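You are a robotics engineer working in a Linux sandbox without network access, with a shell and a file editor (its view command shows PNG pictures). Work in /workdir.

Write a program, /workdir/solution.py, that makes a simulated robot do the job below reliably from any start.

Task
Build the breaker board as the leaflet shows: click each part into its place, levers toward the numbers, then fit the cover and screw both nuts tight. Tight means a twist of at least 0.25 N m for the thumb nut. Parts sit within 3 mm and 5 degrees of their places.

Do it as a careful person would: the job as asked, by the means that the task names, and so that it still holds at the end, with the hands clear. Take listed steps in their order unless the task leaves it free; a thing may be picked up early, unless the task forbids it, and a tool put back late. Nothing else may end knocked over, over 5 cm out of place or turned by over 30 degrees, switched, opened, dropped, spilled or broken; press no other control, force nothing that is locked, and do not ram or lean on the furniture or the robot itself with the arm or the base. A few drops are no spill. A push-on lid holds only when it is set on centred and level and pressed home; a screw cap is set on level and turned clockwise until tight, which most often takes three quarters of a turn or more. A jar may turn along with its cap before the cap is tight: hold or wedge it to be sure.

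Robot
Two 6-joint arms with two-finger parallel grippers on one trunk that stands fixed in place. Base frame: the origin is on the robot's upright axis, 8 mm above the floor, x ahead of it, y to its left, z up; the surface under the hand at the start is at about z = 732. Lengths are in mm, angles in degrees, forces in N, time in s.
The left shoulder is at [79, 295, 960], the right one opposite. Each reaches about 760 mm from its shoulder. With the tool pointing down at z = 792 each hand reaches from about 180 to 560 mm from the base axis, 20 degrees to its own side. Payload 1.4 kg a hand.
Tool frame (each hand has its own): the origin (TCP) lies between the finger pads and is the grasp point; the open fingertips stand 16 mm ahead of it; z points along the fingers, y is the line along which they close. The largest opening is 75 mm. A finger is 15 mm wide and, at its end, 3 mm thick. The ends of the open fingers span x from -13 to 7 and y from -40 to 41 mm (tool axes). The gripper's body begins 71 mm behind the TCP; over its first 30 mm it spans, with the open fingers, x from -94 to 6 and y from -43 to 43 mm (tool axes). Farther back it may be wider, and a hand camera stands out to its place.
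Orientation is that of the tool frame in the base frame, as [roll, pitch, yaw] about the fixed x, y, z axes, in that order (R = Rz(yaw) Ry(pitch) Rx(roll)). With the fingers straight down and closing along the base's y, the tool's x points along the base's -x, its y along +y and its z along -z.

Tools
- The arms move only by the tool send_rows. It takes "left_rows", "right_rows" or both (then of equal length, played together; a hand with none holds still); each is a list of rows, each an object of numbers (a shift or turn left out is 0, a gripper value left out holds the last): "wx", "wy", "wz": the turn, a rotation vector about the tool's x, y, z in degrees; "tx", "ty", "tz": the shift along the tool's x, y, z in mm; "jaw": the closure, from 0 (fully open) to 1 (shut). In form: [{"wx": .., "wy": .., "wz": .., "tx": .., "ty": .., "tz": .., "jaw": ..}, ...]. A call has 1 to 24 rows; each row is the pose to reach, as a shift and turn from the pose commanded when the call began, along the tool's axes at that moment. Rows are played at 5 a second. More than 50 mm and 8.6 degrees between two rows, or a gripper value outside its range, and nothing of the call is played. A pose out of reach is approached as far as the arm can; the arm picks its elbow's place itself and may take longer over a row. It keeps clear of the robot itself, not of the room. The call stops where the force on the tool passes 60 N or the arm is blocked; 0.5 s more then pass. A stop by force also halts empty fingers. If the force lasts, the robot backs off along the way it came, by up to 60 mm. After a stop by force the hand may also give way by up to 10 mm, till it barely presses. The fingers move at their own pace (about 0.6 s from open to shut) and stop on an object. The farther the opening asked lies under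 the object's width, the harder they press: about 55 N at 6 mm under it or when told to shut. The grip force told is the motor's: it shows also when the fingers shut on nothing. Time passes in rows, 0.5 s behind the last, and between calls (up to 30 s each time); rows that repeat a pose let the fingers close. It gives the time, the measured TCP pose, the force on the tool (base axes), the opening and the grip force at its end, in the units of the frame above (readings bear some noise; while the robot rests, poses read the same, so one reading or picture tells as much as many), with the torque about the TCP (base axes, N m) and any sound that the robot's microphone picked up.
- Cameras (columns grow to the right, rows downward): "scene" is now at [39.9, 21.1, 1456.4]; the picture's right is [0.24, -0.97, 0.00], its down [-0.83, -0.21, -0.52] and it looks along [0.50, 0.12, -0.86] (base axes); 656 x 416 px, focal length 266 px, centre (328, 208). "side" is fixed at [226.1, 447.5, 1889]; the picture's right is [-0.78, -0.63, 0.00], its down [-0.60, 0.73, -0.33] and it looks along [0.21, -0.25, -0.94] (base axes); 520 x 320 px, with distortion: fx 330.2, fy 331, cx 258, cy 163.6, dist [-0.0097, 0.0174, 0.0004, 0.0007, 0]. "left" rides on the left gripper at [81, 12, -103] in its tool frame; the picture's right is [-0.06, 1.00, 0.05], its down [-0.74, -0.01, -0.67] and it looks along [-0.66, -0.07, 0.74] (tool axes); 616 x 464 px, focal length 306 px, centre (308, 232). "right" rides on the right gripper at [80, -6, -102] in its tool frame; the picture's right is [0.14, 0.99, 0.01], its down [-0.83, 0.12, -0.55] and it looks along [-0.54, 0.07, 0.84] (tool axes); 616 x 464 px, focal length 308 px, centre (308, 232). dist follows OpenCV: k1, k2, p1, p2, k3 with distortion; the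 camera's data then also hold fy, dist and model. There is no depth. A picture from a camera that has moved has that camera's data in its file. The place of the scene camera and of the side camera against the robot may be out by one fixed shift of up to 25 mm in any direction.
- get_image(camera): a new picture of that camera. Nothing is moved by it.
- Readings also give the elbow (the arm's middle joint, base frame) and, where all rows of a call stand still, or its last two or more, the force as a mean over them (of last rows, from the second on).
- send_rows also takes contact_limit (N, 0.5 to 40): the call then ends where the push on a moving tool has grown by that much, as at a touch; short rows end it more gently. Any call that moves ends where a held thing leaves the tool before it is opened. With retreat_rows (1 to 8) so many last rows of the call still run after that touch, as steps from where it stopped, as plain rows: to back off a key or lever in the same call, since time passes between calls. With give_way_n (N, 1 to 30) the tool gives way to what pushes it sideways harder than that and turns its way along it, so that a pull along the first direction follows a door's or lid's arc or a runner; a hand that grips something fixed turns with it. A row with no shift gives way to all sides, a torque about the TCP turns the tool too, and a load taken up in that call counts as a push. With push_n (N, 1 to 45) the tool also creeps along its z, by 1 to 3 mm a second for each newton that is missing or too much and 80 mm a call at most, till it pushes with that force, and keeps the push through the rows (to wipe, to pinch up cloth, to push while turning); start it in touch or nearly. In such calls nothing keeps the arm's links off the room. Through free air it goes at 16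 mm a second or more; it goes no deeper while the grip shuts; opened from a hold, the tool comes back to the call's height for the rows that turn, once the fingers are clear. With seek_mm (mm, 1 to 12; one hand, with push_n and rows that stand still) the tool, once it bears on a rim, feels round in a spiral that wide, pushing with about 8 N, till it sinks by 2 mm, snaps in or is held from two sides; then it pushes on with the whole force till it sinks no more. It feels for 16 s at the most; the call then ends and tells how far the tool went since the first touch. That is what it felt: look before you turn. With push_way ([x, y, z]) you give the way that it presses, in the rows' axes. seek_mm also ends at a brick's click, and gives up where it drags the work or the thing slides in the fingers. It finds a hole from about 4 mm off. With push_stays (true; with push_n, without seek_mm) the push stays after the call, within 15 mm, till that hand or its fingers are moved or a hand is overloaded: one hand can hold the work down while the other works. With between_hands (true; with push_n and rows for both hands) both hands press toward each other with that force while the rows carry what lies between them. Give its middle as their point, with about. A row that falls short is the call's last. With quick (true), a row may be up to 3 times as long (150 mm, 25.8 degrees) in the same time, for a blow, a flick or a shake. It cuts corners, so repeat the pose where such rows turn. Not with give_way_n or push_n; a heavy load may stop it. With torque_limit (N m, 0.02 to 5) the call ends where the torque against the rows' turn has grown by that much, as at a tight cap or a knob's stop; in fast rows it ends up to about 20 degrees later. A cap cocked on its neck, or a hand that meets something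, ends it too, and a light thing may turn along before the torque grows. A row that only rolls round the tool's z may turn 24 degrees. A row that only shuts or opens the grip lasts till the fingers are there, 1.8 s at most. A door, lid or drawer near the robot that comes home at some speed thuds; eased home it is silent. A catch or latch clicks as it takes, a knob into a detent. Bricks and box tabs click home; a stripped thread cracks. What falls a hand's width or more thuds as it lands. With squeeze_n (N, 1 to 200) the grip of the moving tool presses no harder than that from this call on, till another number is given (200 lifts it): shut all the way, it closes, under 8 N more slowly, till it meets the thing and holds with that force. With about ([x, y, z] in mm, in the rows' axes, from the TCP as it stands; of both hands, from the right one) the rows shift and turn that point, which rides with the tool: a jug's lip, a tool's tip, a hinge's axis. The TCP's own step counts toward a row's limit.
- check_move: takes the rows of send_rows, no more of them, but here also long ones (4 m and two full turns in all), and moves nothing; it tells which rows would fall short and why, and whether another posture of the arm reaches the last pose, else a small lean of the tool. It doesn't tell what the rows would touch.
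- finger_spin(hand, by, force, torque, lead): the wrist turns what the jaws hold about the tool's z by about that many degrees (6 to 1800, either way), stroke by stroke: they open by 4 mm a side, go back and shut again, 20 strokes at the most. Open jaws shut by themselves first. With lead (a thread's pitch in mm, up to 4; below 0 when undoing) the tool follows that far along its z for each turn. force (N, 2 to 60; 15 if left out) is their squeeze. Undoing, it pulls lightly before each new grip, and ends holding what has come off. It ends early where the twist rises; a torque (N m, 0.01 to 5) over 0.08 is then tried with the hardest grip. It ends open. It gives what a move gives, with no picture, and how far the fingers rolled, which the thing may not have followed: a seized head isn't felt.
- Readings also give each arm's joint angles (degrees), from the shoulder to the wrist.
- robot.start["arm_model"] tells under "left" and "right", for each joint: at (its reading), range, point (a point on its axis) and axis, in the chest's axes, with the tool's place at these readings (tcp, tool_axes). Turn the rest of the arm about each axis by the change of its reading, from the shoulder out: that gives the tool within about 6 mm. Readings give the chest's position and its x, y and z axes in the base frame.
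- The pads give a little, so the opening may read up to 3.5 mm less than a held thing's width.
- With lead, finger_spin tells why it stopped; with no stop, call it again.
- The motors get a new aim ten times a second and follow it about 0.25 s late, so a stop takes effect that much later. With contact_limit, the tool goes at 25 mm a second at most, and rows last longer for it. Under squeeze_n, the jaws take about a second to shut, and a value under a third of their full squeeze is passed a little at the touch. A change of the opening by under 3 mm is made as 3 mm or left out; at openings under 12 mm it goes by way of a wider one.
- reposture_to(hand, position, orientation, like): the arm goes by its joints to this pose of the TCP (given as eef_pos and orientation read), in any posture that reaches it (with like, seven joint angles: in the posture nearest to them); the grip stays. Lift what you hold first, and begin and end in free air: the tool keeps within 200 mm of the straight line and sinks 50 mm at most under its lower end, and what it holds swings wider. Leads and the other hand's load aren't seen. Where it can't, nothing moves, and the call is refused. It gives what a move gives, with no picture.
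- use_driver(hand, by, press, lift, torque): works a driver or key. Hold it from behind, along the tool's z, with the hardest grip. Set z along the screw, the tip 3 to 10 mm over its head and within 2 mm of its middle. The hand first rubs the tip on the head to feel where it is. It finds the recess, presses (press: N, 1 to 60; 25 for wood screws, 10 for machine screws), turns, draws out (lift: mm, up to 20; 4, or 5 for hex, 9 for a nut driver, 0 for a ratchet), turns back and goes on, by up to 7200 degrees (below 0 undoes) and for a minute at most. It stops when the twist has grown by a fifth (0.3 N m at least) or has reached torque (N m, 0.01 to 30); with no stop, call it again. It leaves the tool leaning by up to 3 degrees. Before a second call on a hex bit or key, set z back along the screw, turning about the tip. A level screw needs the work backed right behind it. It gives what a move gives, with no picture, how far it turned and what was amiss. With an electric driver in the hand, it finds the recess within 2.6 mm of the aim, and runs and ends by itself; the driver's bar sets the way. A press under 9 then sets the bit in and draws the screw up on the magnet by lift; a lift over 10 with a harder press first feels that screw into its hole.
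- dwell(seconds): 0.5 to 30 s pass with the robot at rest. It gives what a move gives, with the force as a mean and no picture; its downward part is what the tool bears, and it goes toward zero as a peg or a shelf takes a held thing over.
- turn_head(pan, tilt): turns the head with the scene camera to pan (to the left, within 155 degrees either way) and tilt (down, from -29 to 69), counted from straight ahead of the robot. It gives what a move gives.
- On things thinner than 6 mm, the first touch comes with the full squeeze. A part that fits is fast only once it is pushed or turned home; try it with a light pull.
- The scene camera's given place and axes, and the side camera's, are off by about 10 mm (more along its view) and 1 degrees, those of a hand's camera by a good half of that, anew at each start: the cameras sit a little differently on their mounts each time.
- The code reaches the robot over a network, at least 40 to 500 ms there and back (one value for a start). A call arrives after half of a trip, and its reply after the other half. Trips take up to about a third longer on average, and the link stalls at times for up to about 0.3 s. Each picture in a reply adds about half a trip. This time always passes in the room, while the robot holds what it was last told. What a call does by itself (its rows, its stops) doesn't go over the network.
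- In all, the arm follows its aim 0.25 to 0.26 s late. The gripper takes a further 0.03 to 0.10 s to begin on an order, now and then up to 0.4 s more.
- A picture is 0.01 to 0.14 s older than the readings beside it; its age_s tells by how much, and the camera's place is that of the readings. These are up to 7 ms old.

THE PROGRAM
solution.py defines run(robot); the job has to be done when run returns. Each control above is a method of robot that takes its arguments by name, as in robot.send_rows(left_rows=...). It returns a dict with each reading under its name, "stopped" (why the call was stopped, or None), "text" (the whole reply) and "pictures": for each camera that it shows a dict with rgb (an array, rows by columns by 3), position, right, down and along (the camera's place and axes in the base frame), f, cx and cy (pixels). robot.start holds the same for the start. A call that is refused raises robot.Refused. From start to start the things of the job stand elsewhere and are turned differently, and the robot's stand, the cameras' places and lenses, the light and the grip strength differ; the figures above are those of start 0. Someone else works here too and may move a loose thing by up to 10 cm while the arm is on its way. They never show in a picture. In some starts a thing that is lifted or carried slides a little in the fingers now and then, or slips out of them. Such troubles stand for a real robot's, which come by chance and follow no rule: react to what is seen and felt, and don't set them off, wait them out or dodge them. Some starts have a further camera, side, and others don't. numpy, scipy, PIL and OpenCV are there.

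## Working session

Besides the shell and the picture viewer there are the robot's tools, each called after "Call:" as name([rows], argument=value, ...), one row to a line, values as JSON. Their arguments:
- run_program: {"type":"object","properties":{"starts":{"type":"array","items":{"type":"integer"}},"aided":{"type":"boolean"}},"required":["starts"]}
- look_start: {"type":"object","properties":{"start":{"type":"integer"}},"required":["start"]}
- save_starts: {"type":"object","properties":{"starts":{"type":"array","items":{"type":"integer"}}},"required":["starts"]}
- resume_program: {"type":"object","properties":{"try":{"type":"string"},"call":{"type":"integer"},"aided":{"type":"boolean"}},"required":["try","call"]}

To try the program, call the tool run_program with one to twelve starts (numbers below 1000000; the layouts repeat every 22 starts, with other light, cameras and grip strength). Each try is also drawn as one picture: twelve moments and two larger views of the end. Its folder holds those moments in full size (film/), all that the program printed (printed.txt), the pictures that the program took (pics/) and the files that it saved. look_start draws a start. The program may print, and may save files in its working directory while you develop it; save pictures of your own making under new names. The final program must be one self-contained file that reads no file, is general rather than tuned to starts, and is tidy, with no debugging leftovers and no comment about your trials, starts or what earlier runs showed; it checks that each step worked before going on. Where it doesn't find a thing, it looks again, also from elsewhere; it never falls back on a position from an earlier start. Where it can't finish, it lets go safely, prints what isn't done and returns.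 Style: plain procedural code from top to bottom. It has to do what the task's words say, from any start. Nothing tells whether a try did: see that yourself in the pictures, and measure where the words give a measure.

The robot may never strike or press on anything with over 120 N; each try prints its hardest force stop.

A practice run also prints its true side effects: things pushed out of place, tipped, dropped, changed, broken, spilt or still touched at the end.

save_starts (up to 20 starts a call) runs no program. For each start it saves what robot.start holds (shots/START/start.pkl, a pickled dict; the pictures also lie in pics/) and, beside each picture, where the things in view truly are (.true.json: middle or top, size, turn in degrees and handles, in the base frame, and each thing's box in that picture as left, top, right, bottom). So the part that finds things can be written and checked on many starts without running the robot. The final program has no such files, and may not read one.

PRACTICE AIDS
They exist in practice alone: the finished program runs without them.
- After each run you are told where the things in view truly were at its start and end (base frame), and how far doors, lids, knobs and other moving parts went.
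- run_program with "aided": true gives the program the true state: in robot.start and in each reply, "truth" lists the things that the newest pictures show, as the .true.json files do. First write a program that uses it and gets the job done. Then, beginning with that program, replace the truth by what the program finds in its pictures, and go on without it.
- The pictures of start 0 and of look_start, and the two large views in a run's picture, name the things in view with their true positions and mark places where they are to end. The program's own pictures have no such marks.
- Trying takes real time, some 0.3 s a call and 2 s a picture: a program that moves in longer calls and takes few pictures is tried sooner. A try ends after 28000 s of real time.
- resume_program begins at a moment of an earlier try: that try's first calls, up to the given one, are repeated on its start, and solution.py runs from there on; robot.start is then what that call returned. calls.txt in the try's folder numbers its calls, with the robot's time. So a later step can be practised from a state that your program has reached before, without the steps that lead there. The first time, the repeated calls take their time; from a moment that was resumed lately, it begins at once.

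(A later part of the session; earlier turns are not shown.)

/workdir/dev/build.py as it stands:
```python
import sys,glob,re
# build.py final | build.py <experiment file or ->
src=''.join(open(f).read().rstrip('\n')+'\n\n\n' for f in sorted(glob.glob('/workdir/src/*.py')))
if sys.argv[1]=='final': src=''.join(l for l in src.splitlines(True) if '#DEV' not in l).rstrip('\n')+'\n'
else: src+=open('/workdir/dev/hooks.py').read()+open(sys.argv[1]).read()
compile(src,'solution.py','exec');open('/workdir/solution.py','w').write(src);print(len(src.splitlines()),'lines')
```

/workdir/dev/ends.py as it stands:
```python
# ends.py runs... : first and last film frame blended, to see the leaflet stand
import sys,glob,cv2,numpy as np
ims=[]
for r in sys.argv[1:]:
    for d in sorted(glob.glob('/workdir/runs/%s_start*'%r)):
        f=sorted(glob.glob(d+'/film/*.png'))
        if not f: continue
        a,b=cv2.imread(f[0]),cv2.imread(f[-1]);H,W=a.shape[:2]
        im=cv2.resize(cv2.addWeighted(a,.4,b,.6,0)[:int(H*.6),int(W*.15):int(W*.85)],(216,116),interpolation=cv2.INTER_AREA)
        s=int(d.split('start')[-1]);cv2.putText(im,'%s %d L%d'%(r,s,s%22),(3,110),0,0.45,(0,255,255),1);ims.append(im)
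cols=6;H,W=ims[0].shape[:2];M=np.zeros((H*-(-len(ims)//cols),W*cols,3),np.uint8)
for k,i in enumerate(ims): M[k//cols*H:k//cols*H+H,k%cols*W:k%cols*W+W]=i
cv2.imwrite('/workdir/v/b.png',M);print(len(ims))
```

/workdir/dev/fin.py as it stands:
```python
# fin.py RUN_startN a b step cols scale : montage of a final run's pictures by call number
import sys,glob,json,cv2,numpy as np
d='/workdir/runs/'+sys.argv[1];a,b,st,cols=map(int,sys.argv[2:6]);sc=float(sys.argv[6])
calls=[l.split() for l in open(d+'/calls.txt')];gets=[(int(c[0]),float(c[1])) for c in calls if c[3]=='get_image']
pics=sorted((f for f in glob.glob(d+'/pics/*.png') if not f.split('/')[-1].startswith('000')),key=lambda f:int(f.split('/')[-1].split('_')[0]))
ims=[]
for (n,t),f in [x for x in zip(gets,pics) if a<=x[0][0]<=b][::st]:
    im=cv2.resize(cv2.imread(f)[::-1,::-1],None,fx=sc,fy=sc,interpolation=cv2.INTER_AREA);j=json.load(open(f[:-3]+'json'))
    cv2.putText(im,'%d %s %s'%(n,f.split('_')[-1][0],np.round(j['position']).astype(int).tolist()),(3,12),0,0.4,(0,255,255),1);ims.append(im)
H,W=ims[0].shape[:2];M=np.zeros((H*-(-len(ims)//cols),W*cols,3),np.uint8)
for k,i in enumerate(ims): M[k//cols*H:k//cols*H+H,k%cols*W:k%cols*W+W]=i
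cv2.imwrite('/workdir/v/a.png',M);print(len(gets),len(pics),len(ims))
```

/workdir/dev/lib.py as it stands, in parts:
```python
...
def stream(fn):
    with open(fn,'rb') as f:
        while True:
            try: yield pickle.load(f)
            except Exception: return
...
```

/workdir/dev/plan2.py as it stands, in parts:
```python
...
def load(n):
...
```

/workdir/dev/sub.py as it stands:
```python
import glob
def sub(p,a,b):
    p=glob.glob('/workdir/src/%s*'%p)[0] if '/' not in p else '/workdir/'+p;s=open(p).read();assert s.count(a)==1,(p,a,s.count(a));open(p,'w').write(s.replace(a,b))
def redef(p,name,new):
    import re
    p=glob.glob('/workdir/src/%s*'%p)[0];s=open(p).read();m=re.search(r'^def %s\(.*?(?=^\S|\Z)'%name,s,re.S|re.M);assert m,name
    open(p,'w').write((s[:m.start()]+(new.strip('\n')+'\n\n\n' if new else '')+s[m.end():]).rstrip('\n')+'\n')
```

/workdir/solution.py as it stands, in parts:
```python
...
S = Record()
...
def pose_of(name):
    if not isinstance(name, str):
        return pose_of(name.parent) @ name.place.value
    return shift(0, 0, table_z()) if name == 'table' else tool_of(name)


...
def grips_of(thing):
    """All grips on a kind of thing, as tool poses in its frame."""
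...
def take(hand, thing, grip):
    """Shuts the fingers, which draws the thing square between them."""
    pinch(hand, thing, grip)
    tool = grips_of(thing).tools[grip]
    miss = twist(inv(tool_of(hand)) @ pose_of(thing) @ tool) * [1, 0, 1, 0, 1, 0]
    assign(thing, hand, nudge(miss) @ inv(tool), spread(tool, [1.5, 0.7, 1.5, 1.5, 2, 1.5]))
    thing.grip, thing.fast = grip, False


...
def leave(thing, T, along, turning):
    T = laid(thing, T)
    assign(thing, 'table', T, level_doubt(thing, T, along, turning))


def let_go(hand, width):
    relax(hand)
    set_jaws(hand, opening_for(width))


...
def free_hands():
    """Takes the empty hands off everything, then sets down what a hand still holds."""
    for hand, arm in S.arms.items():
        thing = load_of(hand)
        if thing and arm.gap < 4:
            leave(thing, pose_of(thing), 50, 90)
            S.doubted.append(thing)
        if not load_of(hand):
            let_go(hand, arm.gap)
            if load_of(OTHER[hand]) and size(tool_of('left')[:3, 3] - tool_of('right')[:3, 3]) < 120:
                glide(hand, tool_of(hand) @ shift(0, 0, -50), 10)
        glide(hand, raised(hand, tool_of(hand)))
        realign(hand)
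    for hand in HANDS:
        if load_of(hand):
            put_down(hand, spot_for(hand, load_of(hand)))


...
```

Call:
run_program(starts=[232329,405186,192853,643559,264744,184871])

```text
start 232329: the program ran to its end; ended at 2204 s after 1370 calls; force stops 0; side effects: none; picture: runs/040_start232329/film.png
truly, at the start (base frame, mm): breaker board back plate middle [545.0, -39.0, 779.0], turned -90.0 degrees; breaker board cover middle [812.0, 286.0, 777.0], turned 166.0 degrees; main switch middle [382.0, 387.0, 761.0], turned 127.0 degrees; earth leakage unit middle [379.0, -351.0, 761.0], turned 121.0 degrees; surge arrester middle [671.0, -449.0, 780.0], turned 81.0 degrees; stove circuit breaker middle [558.0, -392.0, 780.0], turned -102.0 degrees; geyser circuit breaker middle [521.0, 302.0, 780.0], turned 84.0 degrees; plug circuit breaker middle [509.0, -244.0, 780.0], turned -107.0 degrees; plug circuit breaker middle [527.0, -562.0, 780.0], turned -85.0 degrees; light circuit breaker middle [524.0, 161.0, 780.0], turned -86.0 degrees; light circuit breaker middle [500.0, -477.0, 780.0], turned -100.0 degrees; blanking module middle [652.0, 463.0, 750.0], turned -28.0 degrees; neutral bar middle [394.0, -146.0, 747.0], turned -25.0 degrees; earth bar middle [377.0, 26.0, 747.0], turned 7.0 degrees; thumb nut middle [654.0, -661.0, 749.0], turned -175.0 degrees; thumb nut middle [293.0, -117.0, 749.0], turned -36.0 degrees
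truly, at the end (base frame, mm): breaker board back plate middle [363.0, 6.0, 779.0], turned -89.0 degrees; breaker board cover middle [364.0, 5.0, 784.0], turned -89.0 degrees; main switch middle [349.0, 114.0, 788.0], turned -89.0 degrees; earth leakage unit middle [350.0, 71.0, 788.0], turned -90.0 degrees; surge arrester middle [350.0, 38.0, 788.0], turned -89.0 degrees; stove circuit breaker middle [350.0, 17.0, 788.0], turned -89.0 degrees; geyser circuit breaker middle [351.0, -5.0, 788.0], turned -89.0 degrees; plug circuit breaker middle [351.0, -26.0, 788.0], turned -89.0 degrees; plug circuit breaker middle [351.0, -48.0, 788.0], turned -89.0 degrees; light circuit breaker middle [351.0, -69.0, 788.0], turned -89.0 degrees; light circuit breaker middle [352.0, -91.0, 788.0], turned -89.0 degrees; blanking module middle [352.0, -112.0, 783.0], turned -89.0 degrees; neutral bar middle [416.0, 72.0, 762.0], turned 91.0 degrees; earth bar middle [418.0, -58.0, 762.0], turned 91.0 degrees; thumb nut middle [352.0, -140.0, 809.0], turned -18.0 degrees; thumb nut middle [348.0, 152.0, 809.0], turned -89.0 degrees
The board is built.

start 405186: the program ran to its end; ended at 879 s after 512 calls; force stops 0; side effects: nb main is still touched; picture: runs/040_start405186/film.png
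truly, at the start (base frame, mm): breaker board back plate middle [519.0, 165.0, 782.0], turned -81.0 degrees; breaker board cover middle [522.0, 530.0, 780.0], turned 83.0 degrees; main switch middle [307.0, 582.0, 765.0], turned 13.0 degrees; earth leakage unit middle [424.0, -286.0, 765.0], turned 12.0 degrees; surge arrester middle [687.0, -222.0, 783.0], turned -62.0 degrees; stove circuit breaker middle [348.0, 379.0, 783.0], turned 127.0 degrees; geyser circuit breaker middle [570.0, -153.0, 783.0], turned -45.0 degrees; plug circuit breaker middle [259.0, 273.0, 783.0], turned 98.0 degrees; plug circuit breaker middle [541.0, -63.0, 783.0], turned 139.0 degrees; light circuit breaker middle [593.0, -359.0, 783.0], turned 113.0 degrees; light circuit breaker middle [560.0, -234.0, 783.0], turned -108.0 degrees; blanking module middle [245.0, 377.0, 754.0], turned 153.0 degrees; neutral bar middle [378.0, 122.0, 751.0], turned -37.0 degrees; earth bar middle [349.0, 274.0, 751.0], turned 119.0 degrees; thumb nut middle [443.0, -132.0, 753.0], turned -109.0 degrees; thumb nut middle [373.0, -20.0, 753.0], turned 164.0 degrees
truly, at the end (base frame, mm): breaker board back plate middle [357.0, 25.0, 782.0], turned -81.0 degrees; breaker board cover middle [522.0, 530.0, 780.0], turned 83.0 degrees; main switch middle [436.0, 274.0, 868.0], turned -85.0 degrees; earth leakage unit middle [424.0, -286.0, 765.0], turned 12.0 degrees; surge arrester middle [687.0, -222.0, 783.0], turned -62.0 degrees; stove circuit breaker middle [348.0, 379.0, 783.0], turned 127.0 degrees; geyser circuit breaker middle [570.0, -153.0, 783.0], turned -45.0 degrees; plug circuit breaker middle [259.0, 273.0, 783.0], turned 98.0 degrees; plug circuit breaker middle [521.0, -328.0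, 783.0], turned 139.0 degrees; light circuit breaker middle [593.0, -359.0, 783.0], turned 113.0 degrees; light circuit breaker middle [560.0, -234.0, 783.0], turned -108.0 degrees; blanking module middle [245.0, 377.0, 754.0], turned 153.0 degrees; neutral bar middle [399.0, 95.0, 766.0], turned 99.0 degrees; earth bar middle [418.0, -29.0, 766.0], turned -81.0 degrees; thumb nut middle [426.0, -193.0, 753.0], turned 172.0 degrees; thumb nut middle [371.0, 488.0, 753.0], turned -96.0 degrees
Giving up: the main switch slipped.
Not done: main switch, earth leakage unit, surge arrester, stove breaker, geyser breaker, plug breaker, plug breaker, light breaker, light breaker, blanking module, cover, nut, nut.

start 192853: the program ran to its end; ended at 2325 s after 1337 calls; force stops 0; side effects: none; picture: runs/040_start192853/film.png
truly, at the start (base frame, mm): breaker board back plate middle [562.0, 89.0, 766.0], turned -88.0 degrees; breaker board cover middle [529.0, 414.0, 765.0], turned -88.0 degrees; main switch middle [384.0, 523.0, 750.0], turned -8.0 degrees; earth leakage unit middle [586.0, -500.0, 750.0], turned -19.0 degrees; surge arrester middle [408.0, 199.0, 767.0], turned 122.0 degrees; stove circuit breaker middle [621.0, -122.0, 767.0], turned -88.0 degrees; geyser circuit breaker middle [395.0, 393.0, 767.0], turned -108.0 degrees; plug circuit breaker middle [549.0, -179.0, 767.0], turned -66.0 degrees; plug circuit breaker middle [528.0, -409.0, 767.0], turned 125.0 degrees; light circuit breaker middle [529.0, -319.0, 767.0], turned -62.0 degrees; light circuit breaker middle [411.0, -370.0, 767.0], turned -72.0 degrees; blanking module middle [234.0, 434.0, 741.0], turned -169.0 degrees; neutral bar middle [396.0,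 311.0, 738.0], turned -93.0 degrees; earth bar middle [411.0, -133.0, 738.0], turned -49.0 degrees; thumb nut middle [414.0, -232.0, 739.0], turned 173.0 degrees; thumb nut middle [413.0, 129.0, 739.0], turned -9.0 degrees
truly, at the end (base frame, mm): breaker board back plate middle [368.0, 22.0, 766.0], turned -101.0 degrees; breaker board cover middle [367.0, 21.0, 770.0], turned -101.0 degrees; main switch middle [375.0, 118.0, 774.0], turned -101.0 degrees; earth leakage unit middle [367.0, 81.0, 774.0], turned -101.0 degrees; surge arrester middle [362.0, 53.0, 774.0], turned -101.0 degrees; stove circuit breaker middle [358.0, 34.0, 774.0], turned -101.0 degrees; geyser circuit breaker middle [354.0, 15.0, 774.0], turned -101.0 degrees; plug circuit breaker middle [347.0, -22.0, 774.0], turned -101.0 degrees; plug circuit breaker middle [351.0, -4.0, 774.0], turned -101.0 degrees; light circuit breaker middle [340.0, -60.0, 774.0], turned -101.0 degrees; light circuit breaker middle [343.0, -42.0, 774.0], turned -101.0 degrees; blanking module middle [336.0, -79.0, 770.0], turned 79.0 degrees; neutral bar middle [425.0, 69.0, 751.0], turned 79.0 degrees; earth bar middle [403.0, -43.0, 751.0], turned 78.0 degrees; thumb nut middle [331.0, -103.0, 793.0], turned -117.0 degrees; thumb nut middle [381.0, 152.0, 793.0], turned -176.0 degrees
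The board is built.

start 643559: the program ran to its end; ended at 2021 s after 1357 calls; force stops 0; side effects: none; picture: runs/040_start643559/film.png
truly, at the start (base frame, mm): breaker board back plate middle [557.0, -38.0, 771.0], turned -89.0 degrees; breaker board cover middle [824.0, 353.0, 769.0], turned 68.0 degrees; main switch middle [675.0, -434.0, 755.0], turned -28.0 degrees; earth leakage unit middle [333.0, 439.0, 755.0], turned -130.0 degrees; surge arrester middle [509.0, -431.0, 772.0], turned -106.0 degrees; stove circuit breaker middle [526.0, 259.0, 772.0], turned -121.0 degrees; geyser circuit breaker middle [421.0, -461.0, 772.0], turned 57.0 degrees; plug circuit breaker middle [480.0, -241.0, 772.0], turned 57.0 degrees; plug circuit breaker middle [399.0, -329.0, 772.0], turned 43.0 degrees; light circuit breaker middle [382.0, 143.0, 772.0], turned -72.0 degrees; light circuit breaker middle [541.0, -305.0, 772.0], turned 97.0 degrees; blanking module middle [589.0, 410.0, 745.0], turned 175.0 degrees; neutral bar middle [424.0, -79.0, 742.0], turned -98.0 degrees; earth bar middle [239.0, -234.0, 742.0], turned -35.0 degrees; thumb nut middle [364.0, -191.0, 744.0], turned -123.0 degrees; thumb nut middle [426.0, 17.0, 744.0], turned -20.0 degrees
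truly, at the end (base frame, mm): breaker board back plate middle [337.0, 3.0, 771.0], turned -102.0 degrees; breaker board cover middle [337.0, 3.0, 775.0], turned -102.0 degrees; main switch middle [344.0, 100.0, 779.0], turned -102.0 degrees; earth leakage unit middle [337.0, 62.0, 779.0], turned -102.0 degrees; surge arrester middle [331.0, 34.0, 779.0], turned -102.0 degrees; stove circuit breaker middle [327.0, 15.0, 779.0], turned -102.0 degrees; geyser circuit breaker middle [323.0, -4.0, 779.0], turned -102.0 degrees; plug circuit breaker middle [319.0, -22.0, 779.0], turned -101.0 degrees; plug circuit breaker middle [316.0, -41.0, 779.0], turned -102.0 degrees; light circuit breaker middle [312.0, -60.0, 779.0], turned -101.0 degrees; light circuit breaker middle [308.0, -79.0, 779.0], turned -102.0 degrees; blanking module middle [304.0, -98.0, 775.0], turned 78.0 degrees; neutral bar middle [395.0, 50.0, 756.0], turned -101.0 degrees; earth bar middle [372.0, -63.0, 756.0], turned 78.0 degrees; thumb nut middle [299.0, -122.0, 798.0], turned 91.0 degrees; thumb nut middle [351.0, 134.0, 798.0], turned 167.0 degrees
The board is built.

start 264744: the program ran to its end; ended at 1934 s after 1292 calls; force stops 0; side effects: none; picture: runs/040_start264744/film.png
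truly, at the start (base frame, mm): breaker board back plate middle [528.0, -106.0, 786.0], turned -92.0 degrees; breaker board cover middle [732.0, 274.0, 785.0], turned 75.0 degrees; main switch middle [256.0, -332.0, 769.0], turned -161.0 degrees; earth leakage unit middle [462.0, 315.0, 769.0], turned 123.0 degrees; surge arrester middle [392.0, -437.0, 787.0], turned -144.0 degrees; stove circuit breaker middle [452.0, -368.0, 787.0], turned -123.0 degrees; geyser circuit breaker middle [433.0, -303.0, 787.0], turned -107.0 degrees; plug circuit breaker middle [466.0, -575.0, 787.0], turned -131.0 degrees; plug circuit breaker middle [481.0, 201.0, 787.0], turned -106.0 degrees; light circuit breaker middle [555.0, 136.0, 787.0], turned -107.0 degrees; light circuit breaker middle [548.0, -555.0, 787.0], turned -104.0 degrees; blanking module middle [419.0, 128.0, 758.0], turned 62.0 degrees; neutral bar middle [390.0, -84.0, 755.0], turned -95.0 degrees; earth bar middle [303.0, -181.0, 755.0], turned -59.0 degrees; thumb nut middle [318.0, -20.0, 756.0], turned -13.0 degrees; thumb nut middle [398.0, 50.0, 756.0], turned -159.0 degrees
truly, at the end (base frame, mm): breaker board back plate middle [365.0, 11.0, 786.0], turned -86.0 degrees; breaker board cover middle [365.0, 11.0, 791.0], turned -86.0 degrees; main switch middle [344.0, 116.0, 795.0], turned -86.0 degrees; earth leakage unit middle [347.0, 74.0, 795.0], turned -85.0 degrees; surge arrester middle [350.0, 42.0, 795.0], turned -86.0 degrees; stove circuit breaker middle [352.0, 21.0, 795.0], turned -86.0 degrees; geyser circuit breaker middle [353.0, -1.0, 795.0], turned -86.0 degrees; plug circuit breaker middle [357.0, -43.0, 795.0], turned -86.0 degrees; plug circuit breaker middle [355.0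, -22.0, 795.0], turned -85.0 degrees; light circuit breaker middle [358.0, -64.0, 795.0], turned -86.0 degrees; light circuit breaker middle [360.0, -85.0, 795.0], turned -86.0 degrees; blanking module middle [362.0, -106.0, 791.0], turned -86.0 degrees; neutral bar middle [413.0, 79.0, 770.0], turned 94.0 degrees; earth bar middle [423.0, -48.0, 770.0], turned 94.0 degrees; thumb nut middle [364.0, -134.0, 816.0], turned -64.0 degrees; thumb nut middle [341.0, 154.0, 816.0], turned 122.0 degrees
The board is built.

start 184871: the program ran to its end; ended at 2191 s after 1376 calls; force stops 0; side effects: none; picture: runs/040_start184871/film.png
truly, at the start (base frame, mm): breaker board back plate middle [595.0, 68.0, 772.0], turned -104.0 degrees; breaker board cover middle [736.0, 441.0, 770.0], turned -81.0 degrees; main switch middle [416.0, 11.0, 756.0], turned 58.0 degrees; earth leakage unit middle [414.0, 433.0, 756.0], turned 26.0 degrees; surge arrester middle [571.0, -152.0, 773.0], turned 108.0 degrees; stove circuit breaker middle [588.0, -208.0, 773.0], turned 96.0 degrees; geyser circuit breaker middle [588.0, 271.0, 773.0], turned -98.0 degrees; plug circuit breaker middle [389.0, -387.0, 773.0], turned -90.0 degrees; plug circuit breaker middle [426.0, -292.0, 773.0], turned 110.0 degrees; light circuit breaker middle [458.0, -218.0, 773.0], turned -116.0 degrees; light circuit breaker middle [501.0, 324.0, 773.0], turned 72.0 degrees; blanking module middle [586.0, 432.0, 746.0], turned -135.0 degrees; neutral bar middle [266.0, -24.0, 743.0], turned 27.0 degrees; earth bar middle [428.0, -119.0, 743.0], turned -161.0 degrees; thumb nut middle [270.0, -217.0, 744.0], turned 46.0 degrees; thumb nut middle [368.0, 226.0, 744.0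], turned 170.0 degrees
truly, at the end (base frame, mm): breaker board back plate middle [331.0, 17.0, 772.0], turned -94.0 degrees; breaker board cover middle [331.0, 17.0, 776.0], turned -94.0 degrees; main switch middle [326.0, 116.0, 780.0], turned -94.0 degrees; earth leakage unit middle [323.0, 77.0, 780.0], turned -94.0 degrees; surge arrester middle [321.0, 47.0, 780.0], turned -94.0 degrees; stove circuit breaker middle [320.0, 28.0, 780.0], turned -94.0 degrees; geyser circuit breaker middle [319.0, 8.0, 780.0], turned -93.0 degrees; plug circuit breaker middle [316.0, -31.0, 780.0], turned -94.0 degrees; plug circuit breaker middle [318.0, -12.0, 780.0], turned -94.0 degrees; light circuit breaker middle [315.0, -51.0, 780.0], turned -94.0 degrees; light circuit breaker middle [314.0, -70.0, 780.0], turned -94.0 degrees; blanking module middle [312.0, -90.0, 776.0], turned 86.0 degrees; neutral bar middle [384.0, 73.0, 757.0], turned 86.0 degrees; earth bar middle [376.0, -45.0, 757.0], turned 86.0 degrees; thumb nut middle [311.0, -116.0, 799.0], turned -94.0 degrees; thumb nut middle [328.0, 151.0, 799.0], turned -20.0 degrees
The board is built.
```

```bash
cd /workdir; python3 dev/ends.py 040; python3 dev/fin.py 040_start405186 400 512 1 5 0.4; python3 -c "
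import cv2,numpy as np
a,b=cv2.imread('v/a.png'),cv2.imread('v/b.png');cv2.imwrite('v/a.png',np.vstack([a,cv2.resize(b,(a.shape[1],b.shape[0]))]))"; tail -75 runs/040_start405186/calls.txt | awk '{printf "%s:%s ",$1,substr($4,1,3)}'
```

```text
6
129 129 7
438:sen 439:rep 440:sen 441:sen 442:sen 443:rep 444:sen 445:sen 446:sen 447:rep 448:sen 449:sen 450:sen 451:rep 452:sen 453:sen 454:sen 455:rep 456:sen 457:sen 458:sen 459:rep 460:sen 461:sen 462:rep 463:sen 464:sen 465:sen 466:rep 467:sen 468:sen 469:rep 470:sen 471:sen 472:sen 473:rep 474:sen 475:sen 476:sen 477:rep 478:sen 479:sen 480:sen 481:rep 482:sen 483:sen 484:rep 485:sen 486:sen 487:sen 488:rep 489:sen 490:sen 491:rep 492:sen 493:sen 494:sen 495:rep 496:sen 497:sen 498:sen 499:rep 500:sen 501:sen 502:sen 503:rep 504:sen 505:sen 506:sen 507:rep 508:sen 509:sen 510:sen 511:rep 512:sen 
```

View /workdir/v/a.png

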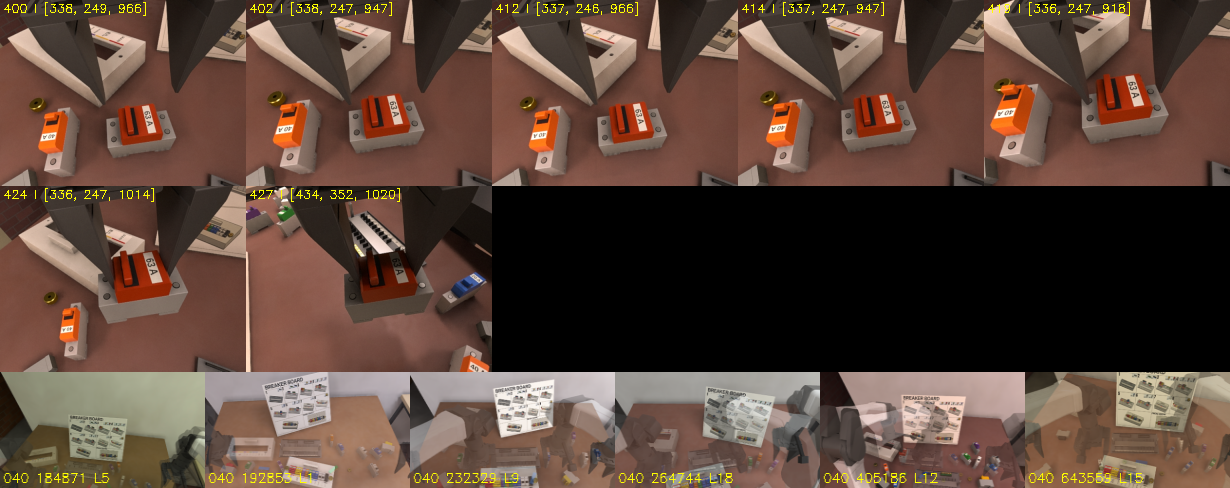

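```bash
cd /workdir && python3 -c "
import cv2
a=cv2.imread('runs/040_start405186/film.png');cv2.imwrite('v/a.png',a[600:])"; sed -n 424,440p runs/040_start405186/calls.txt | tr '\n' ';'
```

```text
424 729.4 s get_image;425 735.1 s send_rows;426 736.0 s send_rows;427 736.1 s get_image;428 739.1 s send_rows;429 740.0 s reposture_to;430 740.9 s reposture_to;431 743.4 s send_rows;432 744.3 s reposture_to;433 745.5 s send_rows;434 746.6 s send_rows;435 747.9 s send_rows;436 748.8 s reposture_to;437 752.2 s send_rows;438 753.5 s send_rows;439 754.4 s reposture_to;440 755.7 s send_rows;
```

View /workdir/v/a.png

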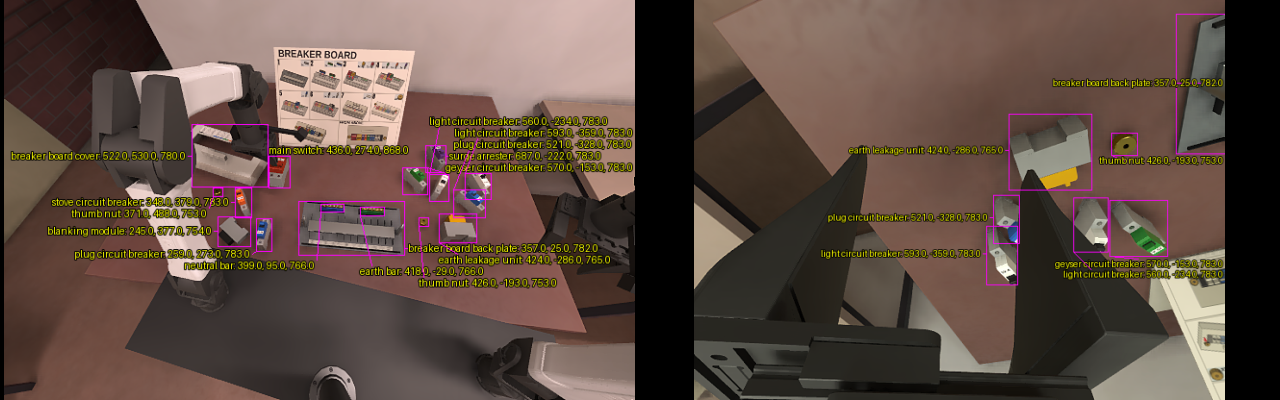

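```bash
cd /workdir && cat > /tmp/g.py <<'EOF'
exec(open('/workdir/dev/lib.py').read())
out=[]
for d in sorted(glob.glob('/workdir/runs/03[0-8]_*')):
    if not os.path.exists(d+'/calls.pkl'): continue
    C=list(stream(d+'/calls.pkl'))
    for i,c in enumerate(C):
        if 'left the tool' in (c['reply']['stopped'] or ''):
            h='left' if 'left_rows' in c['args'] else 'right';out.append('%s'%[C[j]['reply'][h+'_finger_gap'] for j in (i-1,i,i+2)])
print(' '.join(out))
EOF
python3 /tmp/g.py; cat runs/03[2-8]_*/log.txt | grep -o "SETBACK.*" | sed -E 's/(main switch|earth leakage unit|surge arrester|(stove|geyser|plug|light) breaker|blanking module)/MOD/; s/(neutral|earth) bar/BAR/' | cut -c1-60 | sort | uniq -c | sort -rn; grep -n "widths\[\(load\|thing\).grip\]" src/*.py; cat dev/full.py
```

```text
[42.6, 0.0, 0.0] [31.2, 0.0, 30.8] [31.2, 0.0, 30.8] [47.7, 0.0, 0.0] [45.5, 0.0, 0.0] [45.5, 0.0, 0.0] [42.2, 0.0, 0.0] [45.9, 0.0, 0.0] [30.7, 0.0, 0.0] [41.3, 0.0, 0.0] [12.7, 0.0, 0.0] [42.7, 0.0, 0.0] [16.8, 0.0, 0.0] [42.3, 0.0, 0.0] [41.3, 0.0, 0.0] [13.4, 0.0, 0.0] [21.4, 0.0, 0.0] [25.2, 0.0, 0.0] [40.9, 0.0, 0.0] [43.7, 0.0, 0.0] [47.6, 0.0, 0.0] [22.5, 0.0, 0.0] [41.6, 0.0, 0.0] [12.8, 0.0, 0.0]
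     23 SETBACK a move was cut short 
      9 SETBACK the MOD isn't where it was
      6 SETBACK the nut isn't where it was 
      6 SETBACK the BAR can't be made out in the other hand
      5 SETBACK a move was cut short
      4 SETBACK the MOD isn't where it was 
      2 SETBACK the MOD won't go into its place
      2 SETBACK the BAR isn't where it was 
      2 SETBACK the BAR isn't where it was
      1 SETBACK the cover isn't where it was 
      1 SETBACK the board isn't where it was
      1 SETBACK the MOD didn't click 
      1 SETBACK the MOD can't be made out in the fingers
      1 SETBACK the BAR won't go into its place
      1 SETBACK the BAR can't be made out in the fingers 
      1 SETBACK can't find the nut 
src/70_handling.py:105:    if S.arms[hand].gap < grips_of(load).widths[load.grip] - 6:
src/75_fitting.py:124:    let_go(hand, grips_of(thing).widths[thing.grip])
D.most=6
```

```bash
cd /workdir && cat > /tmp/ed.py <<'EOF'
exec(open('/workdir/dev/sub.py').read())
sub('70',"    thing.grip, thing.fast = grip, False","    thing.grip, thing.width, thing.fast = grip, grips_of(thing).widths[grip], False")
sub('70',"if S.arms[hand].gap < grips_of(load).widths[load.grip] - 6:","if S.arms[hand].gap < load.width - 6:")
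sub('75',"let_go(hand, grips_of(thing).widths[thing.grip])","let_go(hand, thing.width)")
sub('78','''then sets down what a hand still holds."""''','''then sets down what a hand still holds, if only by a thinner part."""''')
sub('78',"""        if thing and arm.gap < 4:
            leave(thing, pose_of(thing), 50, 90)
            S.doubted.append(thing)
""","""        if thing and arm.gap > 1.5:
            thing.width = arm.gap
        elif thing:
            leave(thing, pose_of(thing), 50, 90)
            S.doubted.append(thing)
""")
EOF
python3 /tmp/ed.py; echo "D.most=9" > dev/full.py; python3 dev/build.py dev/full.py; cat dev/sm.py; sed -n 1,153p src/45_finding.py
```

```text
2498 lines
import sys,glob,re
# compact story of a run: only what's unusual unless a 2nd arg is given
for d in sorted(glob.glob('/workdir/runs/%s*'%sys.argv[1])):
    out=[];t=''
    L=open(d+'/log.txt').read().split('\n')
    for l in L:
        m=re.match(r'\[(\d+) (\d+)/(\d+)\]\s+(\S+)(.*)',l)
        if not m:
            if re.match(r'[\w.]+(Error|Exception|error)',l): out.append(l[:150])
            continue
        n,k,r=m[1],m[4],m[5].strip();t=m[2]+'/'+m[3]
        if k=='PLAN': out.append('|%s@%s'%(r.split(' q[')[0].replace(' ',''),n))
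        elif k=='ABOVE': out.append('a')
        elif k=='DOWN': out[-1]+='.'
        elif k=='SETBACK': out.append('<<%s @%s>>'%(r.replace('a move was cut short',''),n))
        elif k=='CUT': out.append('SLIP' if 'left the tool' in r else 'CUT(%s)'%r.split('|',1)[-1][:90] if 'torque' not in r and 'twist' not in r else 'tq')
        elif k=='TIGHT': out.append('T:'+' '.join(r.split()[:2]))
        elif k=='SEATED': out.append('ok' if 'True' in r or 'cover' in r else 'NOSNAP')
        elif k=='HOME': out.append('HOME:'+str('True' in r))
        elif k=='CAUGHT': out.append('CAUGHT')
        elif k=='HEARD': out.append('HEARD')
        elif k=='MISSING?': out.append('MISSING?'+r)
    s=' '.join(out).split('|')
    if len(sys.argv)<3: s=[x for x in s if not re.fullmatch(r'\w+>\S+ |\w+!\S+ a\.{1,3} ok ',x)]
    print('==',d[14:],t,''.join(s))
# ---------------------------------------------------------------- finding things anew

LARGE, NOSE = ('plate', 'cover'), 3
PLAIN = [PAINTS.index(name) for name in ('table', 'grey', 'white', 'slate', 'steel', 'black')]


def level_grid(middle, cell, reach):
    steps = np.arange(-reach, reach + 1) * cell
    return middle + np.dstack([*np.meshgrid(steps, steps), np.zeros((len(steps),) * 2)])


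def on_level(view, image, points):
    return sample(image, project(view, carry(inv(camera_of(view)), points)))


def unexplained(view, paint):
    """The pixels where this paint can't belong to a known thing."""
    mask = view.free.copy()
    for thing, T in things_in_sight(view):
        if thing.kind not in LARGE or paint in PLAIN:
            for hull in thing.shape.hulls:
                fill(mask, project(view, carry(T, hull * S.scale)), 0)
    return cv2.erode(mask, np.ones((5, 5)))


def key_solid(kind):
    """The solid by which a kind of thing catches the eye."""
    return 2 if kind == 'nut' else NOSE if kind in MODULES and MODULES[kind][0] not in ('white', 'black') else 0


def peaks(worth, apart, least, count):
    worth, found = worth.copy(), []
    while len(found) < count and worth.max() > least:
        row, column = np.unravel_index(worth.argmax(), worth.shape)
        found.append((row, column))
        cv2.circle(worth, (int(column), int(row)), apart, float(least), -1)
    return found


def sight_lines(view, kind):
    """Rays from the camera along which a thing of this kind may be, each with its promise and the view."""
    eye, paint = camera_of(view)[:3, 3], S.shapes[kind].paint[key_solid(kind)]
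    cell = 1.3 if kind == 'nut' else 4.0
    points = level_grid(np.r_[eye[:2], table_z() + (NUT_TOP if kind == 'nut' else 30)], cell, int(480 / cell))
    near = (size(points - eye) < (620 if kind in LARGE else 540)) & (np.abs(points[..., :2] - [520, 0]) < [420, 780]).all(2)
    if kind == 'nut':
        light = on_level(view, view.value, points)
        ring = (np.abs(size(level_grid(0, cell, 7)) - 7.2 * S.scale) < 1.3).astype(np.uint8)
        warm = on_level(view, likeness(view, PAINTS.index('brass')) * unexplained(view, paint), points)
        worth = (cv2.erode(light, ring) - light) / (cv2.dilate(light, ring) + 5) * ramp(cv2.blur(warm, (13, 13)), 0.05, 0.3)
        found = peaks(worth * near, 15, 0.08, 4)
    else:
        worth = on_level(view, likeness(view, paint) * unexplained(view, paint), points)
        width = 12 if kind in LARGE else 3.5 if paint in PLAIN else 2
        worth = cv2.GaussianBlur(worth, (0, 0), width) - 0.8 * cv2.GaussianBlur(worth, (0, 0), 3 * width)
        found = peaks(worth * near, int(3 * width + 6), 0.1, 4 if paint in PLAIN and kind not in LARGE else 3)
    return [(worth[at] * (1.6 - size(points[at] - eye) / 500), view, points[at] - eye) for at in found]


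def guesses(view, kind, ray, gains):
    """Poses on the table along a ray, with how well their paints explain the picture, the best first."""
    shape, key, eye, found = S.shapes[kind], key_solid(kind), camera_of(view)[:3, 3], []
    anchor = (shape.low[key] + shape.high[key]) / 2 * S.scale * ([0, 0, 1] if kind in LARGE else 1)
    cell, reach, slack, step = (6.0, 34, 22, 7.5) if kind in LARGE else (3.0, 26, 4 if key else 8, 15)
    for rest in resting_poses(kind):
        key_place = carry(rest, anchor)
        middle = eye + ray * (table_z() + key_place[2] - eye[2]) / ray[2]
        if kind == 'nut':
            return [(1.0, pose(middle - key_place) @ rest)]
        seen = {paint: on_level(view, gain, level_grid(middle, cell, reach + slack)) for paint, gain in gains.items()}
        rays = level_grid(middle, cell, reach) - eye
        for heading in np.arange(0, 180 if kind == 'cover' or kind == 'plate' and not fitted_parts() else 360, step):
            T = pose(middle) @ rot(2, heading) @ pose(-key_place) @ rest
            solid = cast(shape, carry(inv(T), eye) / S.scale, rays.reshape(-1, 3) @ T[:3, :3])[1].reshape(rays.shape[:2])
            rim = cv2.dilate((solid >= 0).astype(np.uint8), np.ones((5, 5))) > 0
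            paints = np.where(solid >= 0, shape.paint[solid], rim - 1)
            score = sum(cv2.matchTemplate(seen[paint], (paints == paint).astype(np.float32), cv2.TM_CCORR) for paint in seen)
            _, best, _, at = cv2.minMaxLoc(score)
            found.append((best / np.sqrt(rim.sum()), shift(*(np.array(at) - slack) * cell, 0) @ T))
    kept = []
    for score, T in sorted(found, key=lambda guess: -guess[0]):
        if all(size(twist(inv(T) @ other)[3:]) > 25 for _, other in kept) and len(kept) < 3:
            kept.append((score, T))
    return kept


def paint_score(view, thing, T):
    """How well the paints on a thing's faces agree with the picture, and the part of it that shows."""
    shape = thing.shape
    box = project(view, carry(T, shape.box * S.scale))
    pixels = np.stack(np.meshgrid(*np.linspace(box.min(0), box.max(0), 45).T), -1).reshape(-1, 2)
    solid = cast(shape, inv(T)[:3, 3] / S.scale, np.c_[pixels - view.centre, np.full(len(pixels), view.f)] @ T[:3, :3])[1]
    shown = (solid >= 0) & (sample(view.free, pixels) > 0.99)
    paints, counts = np.unique(shape.paint[solid[shown]], return_counts=True)
    scores = [sample(likeness(view, paint), pixels[shown & (shape.paint[solid] == paint)]).mean() for paint in paints]
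    nose = ramp((solid[shown] == NOSE).sum(), 0, 0.08 * shown.sum() + 1) if thing.kind in MODULES else 1
    return nose * np.sqrt(counts) @ scores / (np.sqrt(counts).sum() + 1e-9), shown.sum() / max(1, (solid >= 0).sum())


def fit_guess(view, thing, T, leaning):
    """The fit near a guessed pose in the base frame, whichever way round does better, with its worth."""
    fits = []
    level = np.sqrt(np.diag(doubt_of(chain(seen_from(view, 'table'), shift(*T[:2, 3], 0)))))
    upward, tipping = (12, 14) if leaning else (level[2] + 1, level[3:5].max() + 0.5)
    T = inv(camera_of(view)) @ T
    for _ in range(1 if thing.kind in (*BARS, 'nut', 'blanking module') else 2):
        doubt = level_doubt(thing, camera_of(view) @ T, 4 + 0.4 * upward + 6 * (thing.kind in LARGE), 6, upward, tipping)
        fit = fit_shape(view, thing.shape, T, doubt, hiding(view, thing, T), good=0.85)
        if fit is None or fit.match < 0.3:
            break
        fit.paint, fit.shown = paint_score(view, thing, fit.T)
        fit.worth = fit.match + 0.5 * fit.paint - 4 / fit.count - ramp(fit.shown, 0.8 if thing.kind in LARGE else 0.95, 0)
        favour = {'plate': len(fitted_parts()) / 100, 'cover': 0.1, 'light breaker': -0.1, 'blanking module': -0.1}
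        fit.worth += favour.get(thing.kind, 0)
        fits.append(fit)
        T = fit.T @ rot(2, 180)
    return fits


def revisit(view):
    note_travel(S.arms[view.hand], view.q)


def discover(views, thing, least=1.0, leaning=False):
    """Searches pictures for a thing whose place isn't known; tells whether it is found."""
    def gain(paint):
        rival = np.maximum(likeness(view, 0), 0.45) if paint else 0.3
        return cv2.blur((likeness(view, paint) - rival) * unexplained(view, paint), (3, 3)) * (1 if paint in PLAIN else 2)

    best, source, leaning = Record(worth=0.0), None, leaning and (thing.kind not in LARGE or least <= 1)
    lines = sorted((ray for view in views for ray in sight_lines(view, thing.kind)), key=lambda ray: -ray[0])
    for tried, (_, view, ray) in enumerate(lines[:12 if least > 1 else 40]):
        if best.worth < 1.22 - 0.04 * min(tried, 3):
            revisit(view)
            for score, T in guesses(view, thing.kind, ray, {paint: gain(paint) for paint in {0, *thing.shape.paint}}):
                for fit in fit_guess(view, thing, T, leaning) if score > 0 else ():
                    if fit.worth > best.worth:
                        best, source = fit, view
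    note_guess(source, thing, best)  #DEV
    if best.worth < least - 0.05 * (thing.kind == 'nut'):
        return False
    revisit(source)
    T = inv(pose_of('table')) @ camera_of(source) @ best.T
    T = T if leaning else laid(thing, T)
    assign(thing, 'table', T, level_doubt(thing, T, 200, 60, *((30, 30) if leaning else ())))
    source.fits.append((thing, best))
    learn_fit(seen_from(source, thing), best, 0.25)
    for view in views:
        if view is not source and in_sight(view, inv(camera_of(view)) @ pose_of(thing), thing.shape):
            revisit(view)
            fit = match_thing(view, thing)
            if convincing(fit) and fit.match > 0.7 + 0.008 * fit.strain and fit.count > 45:
                view.fits.append((thing, fit))
```

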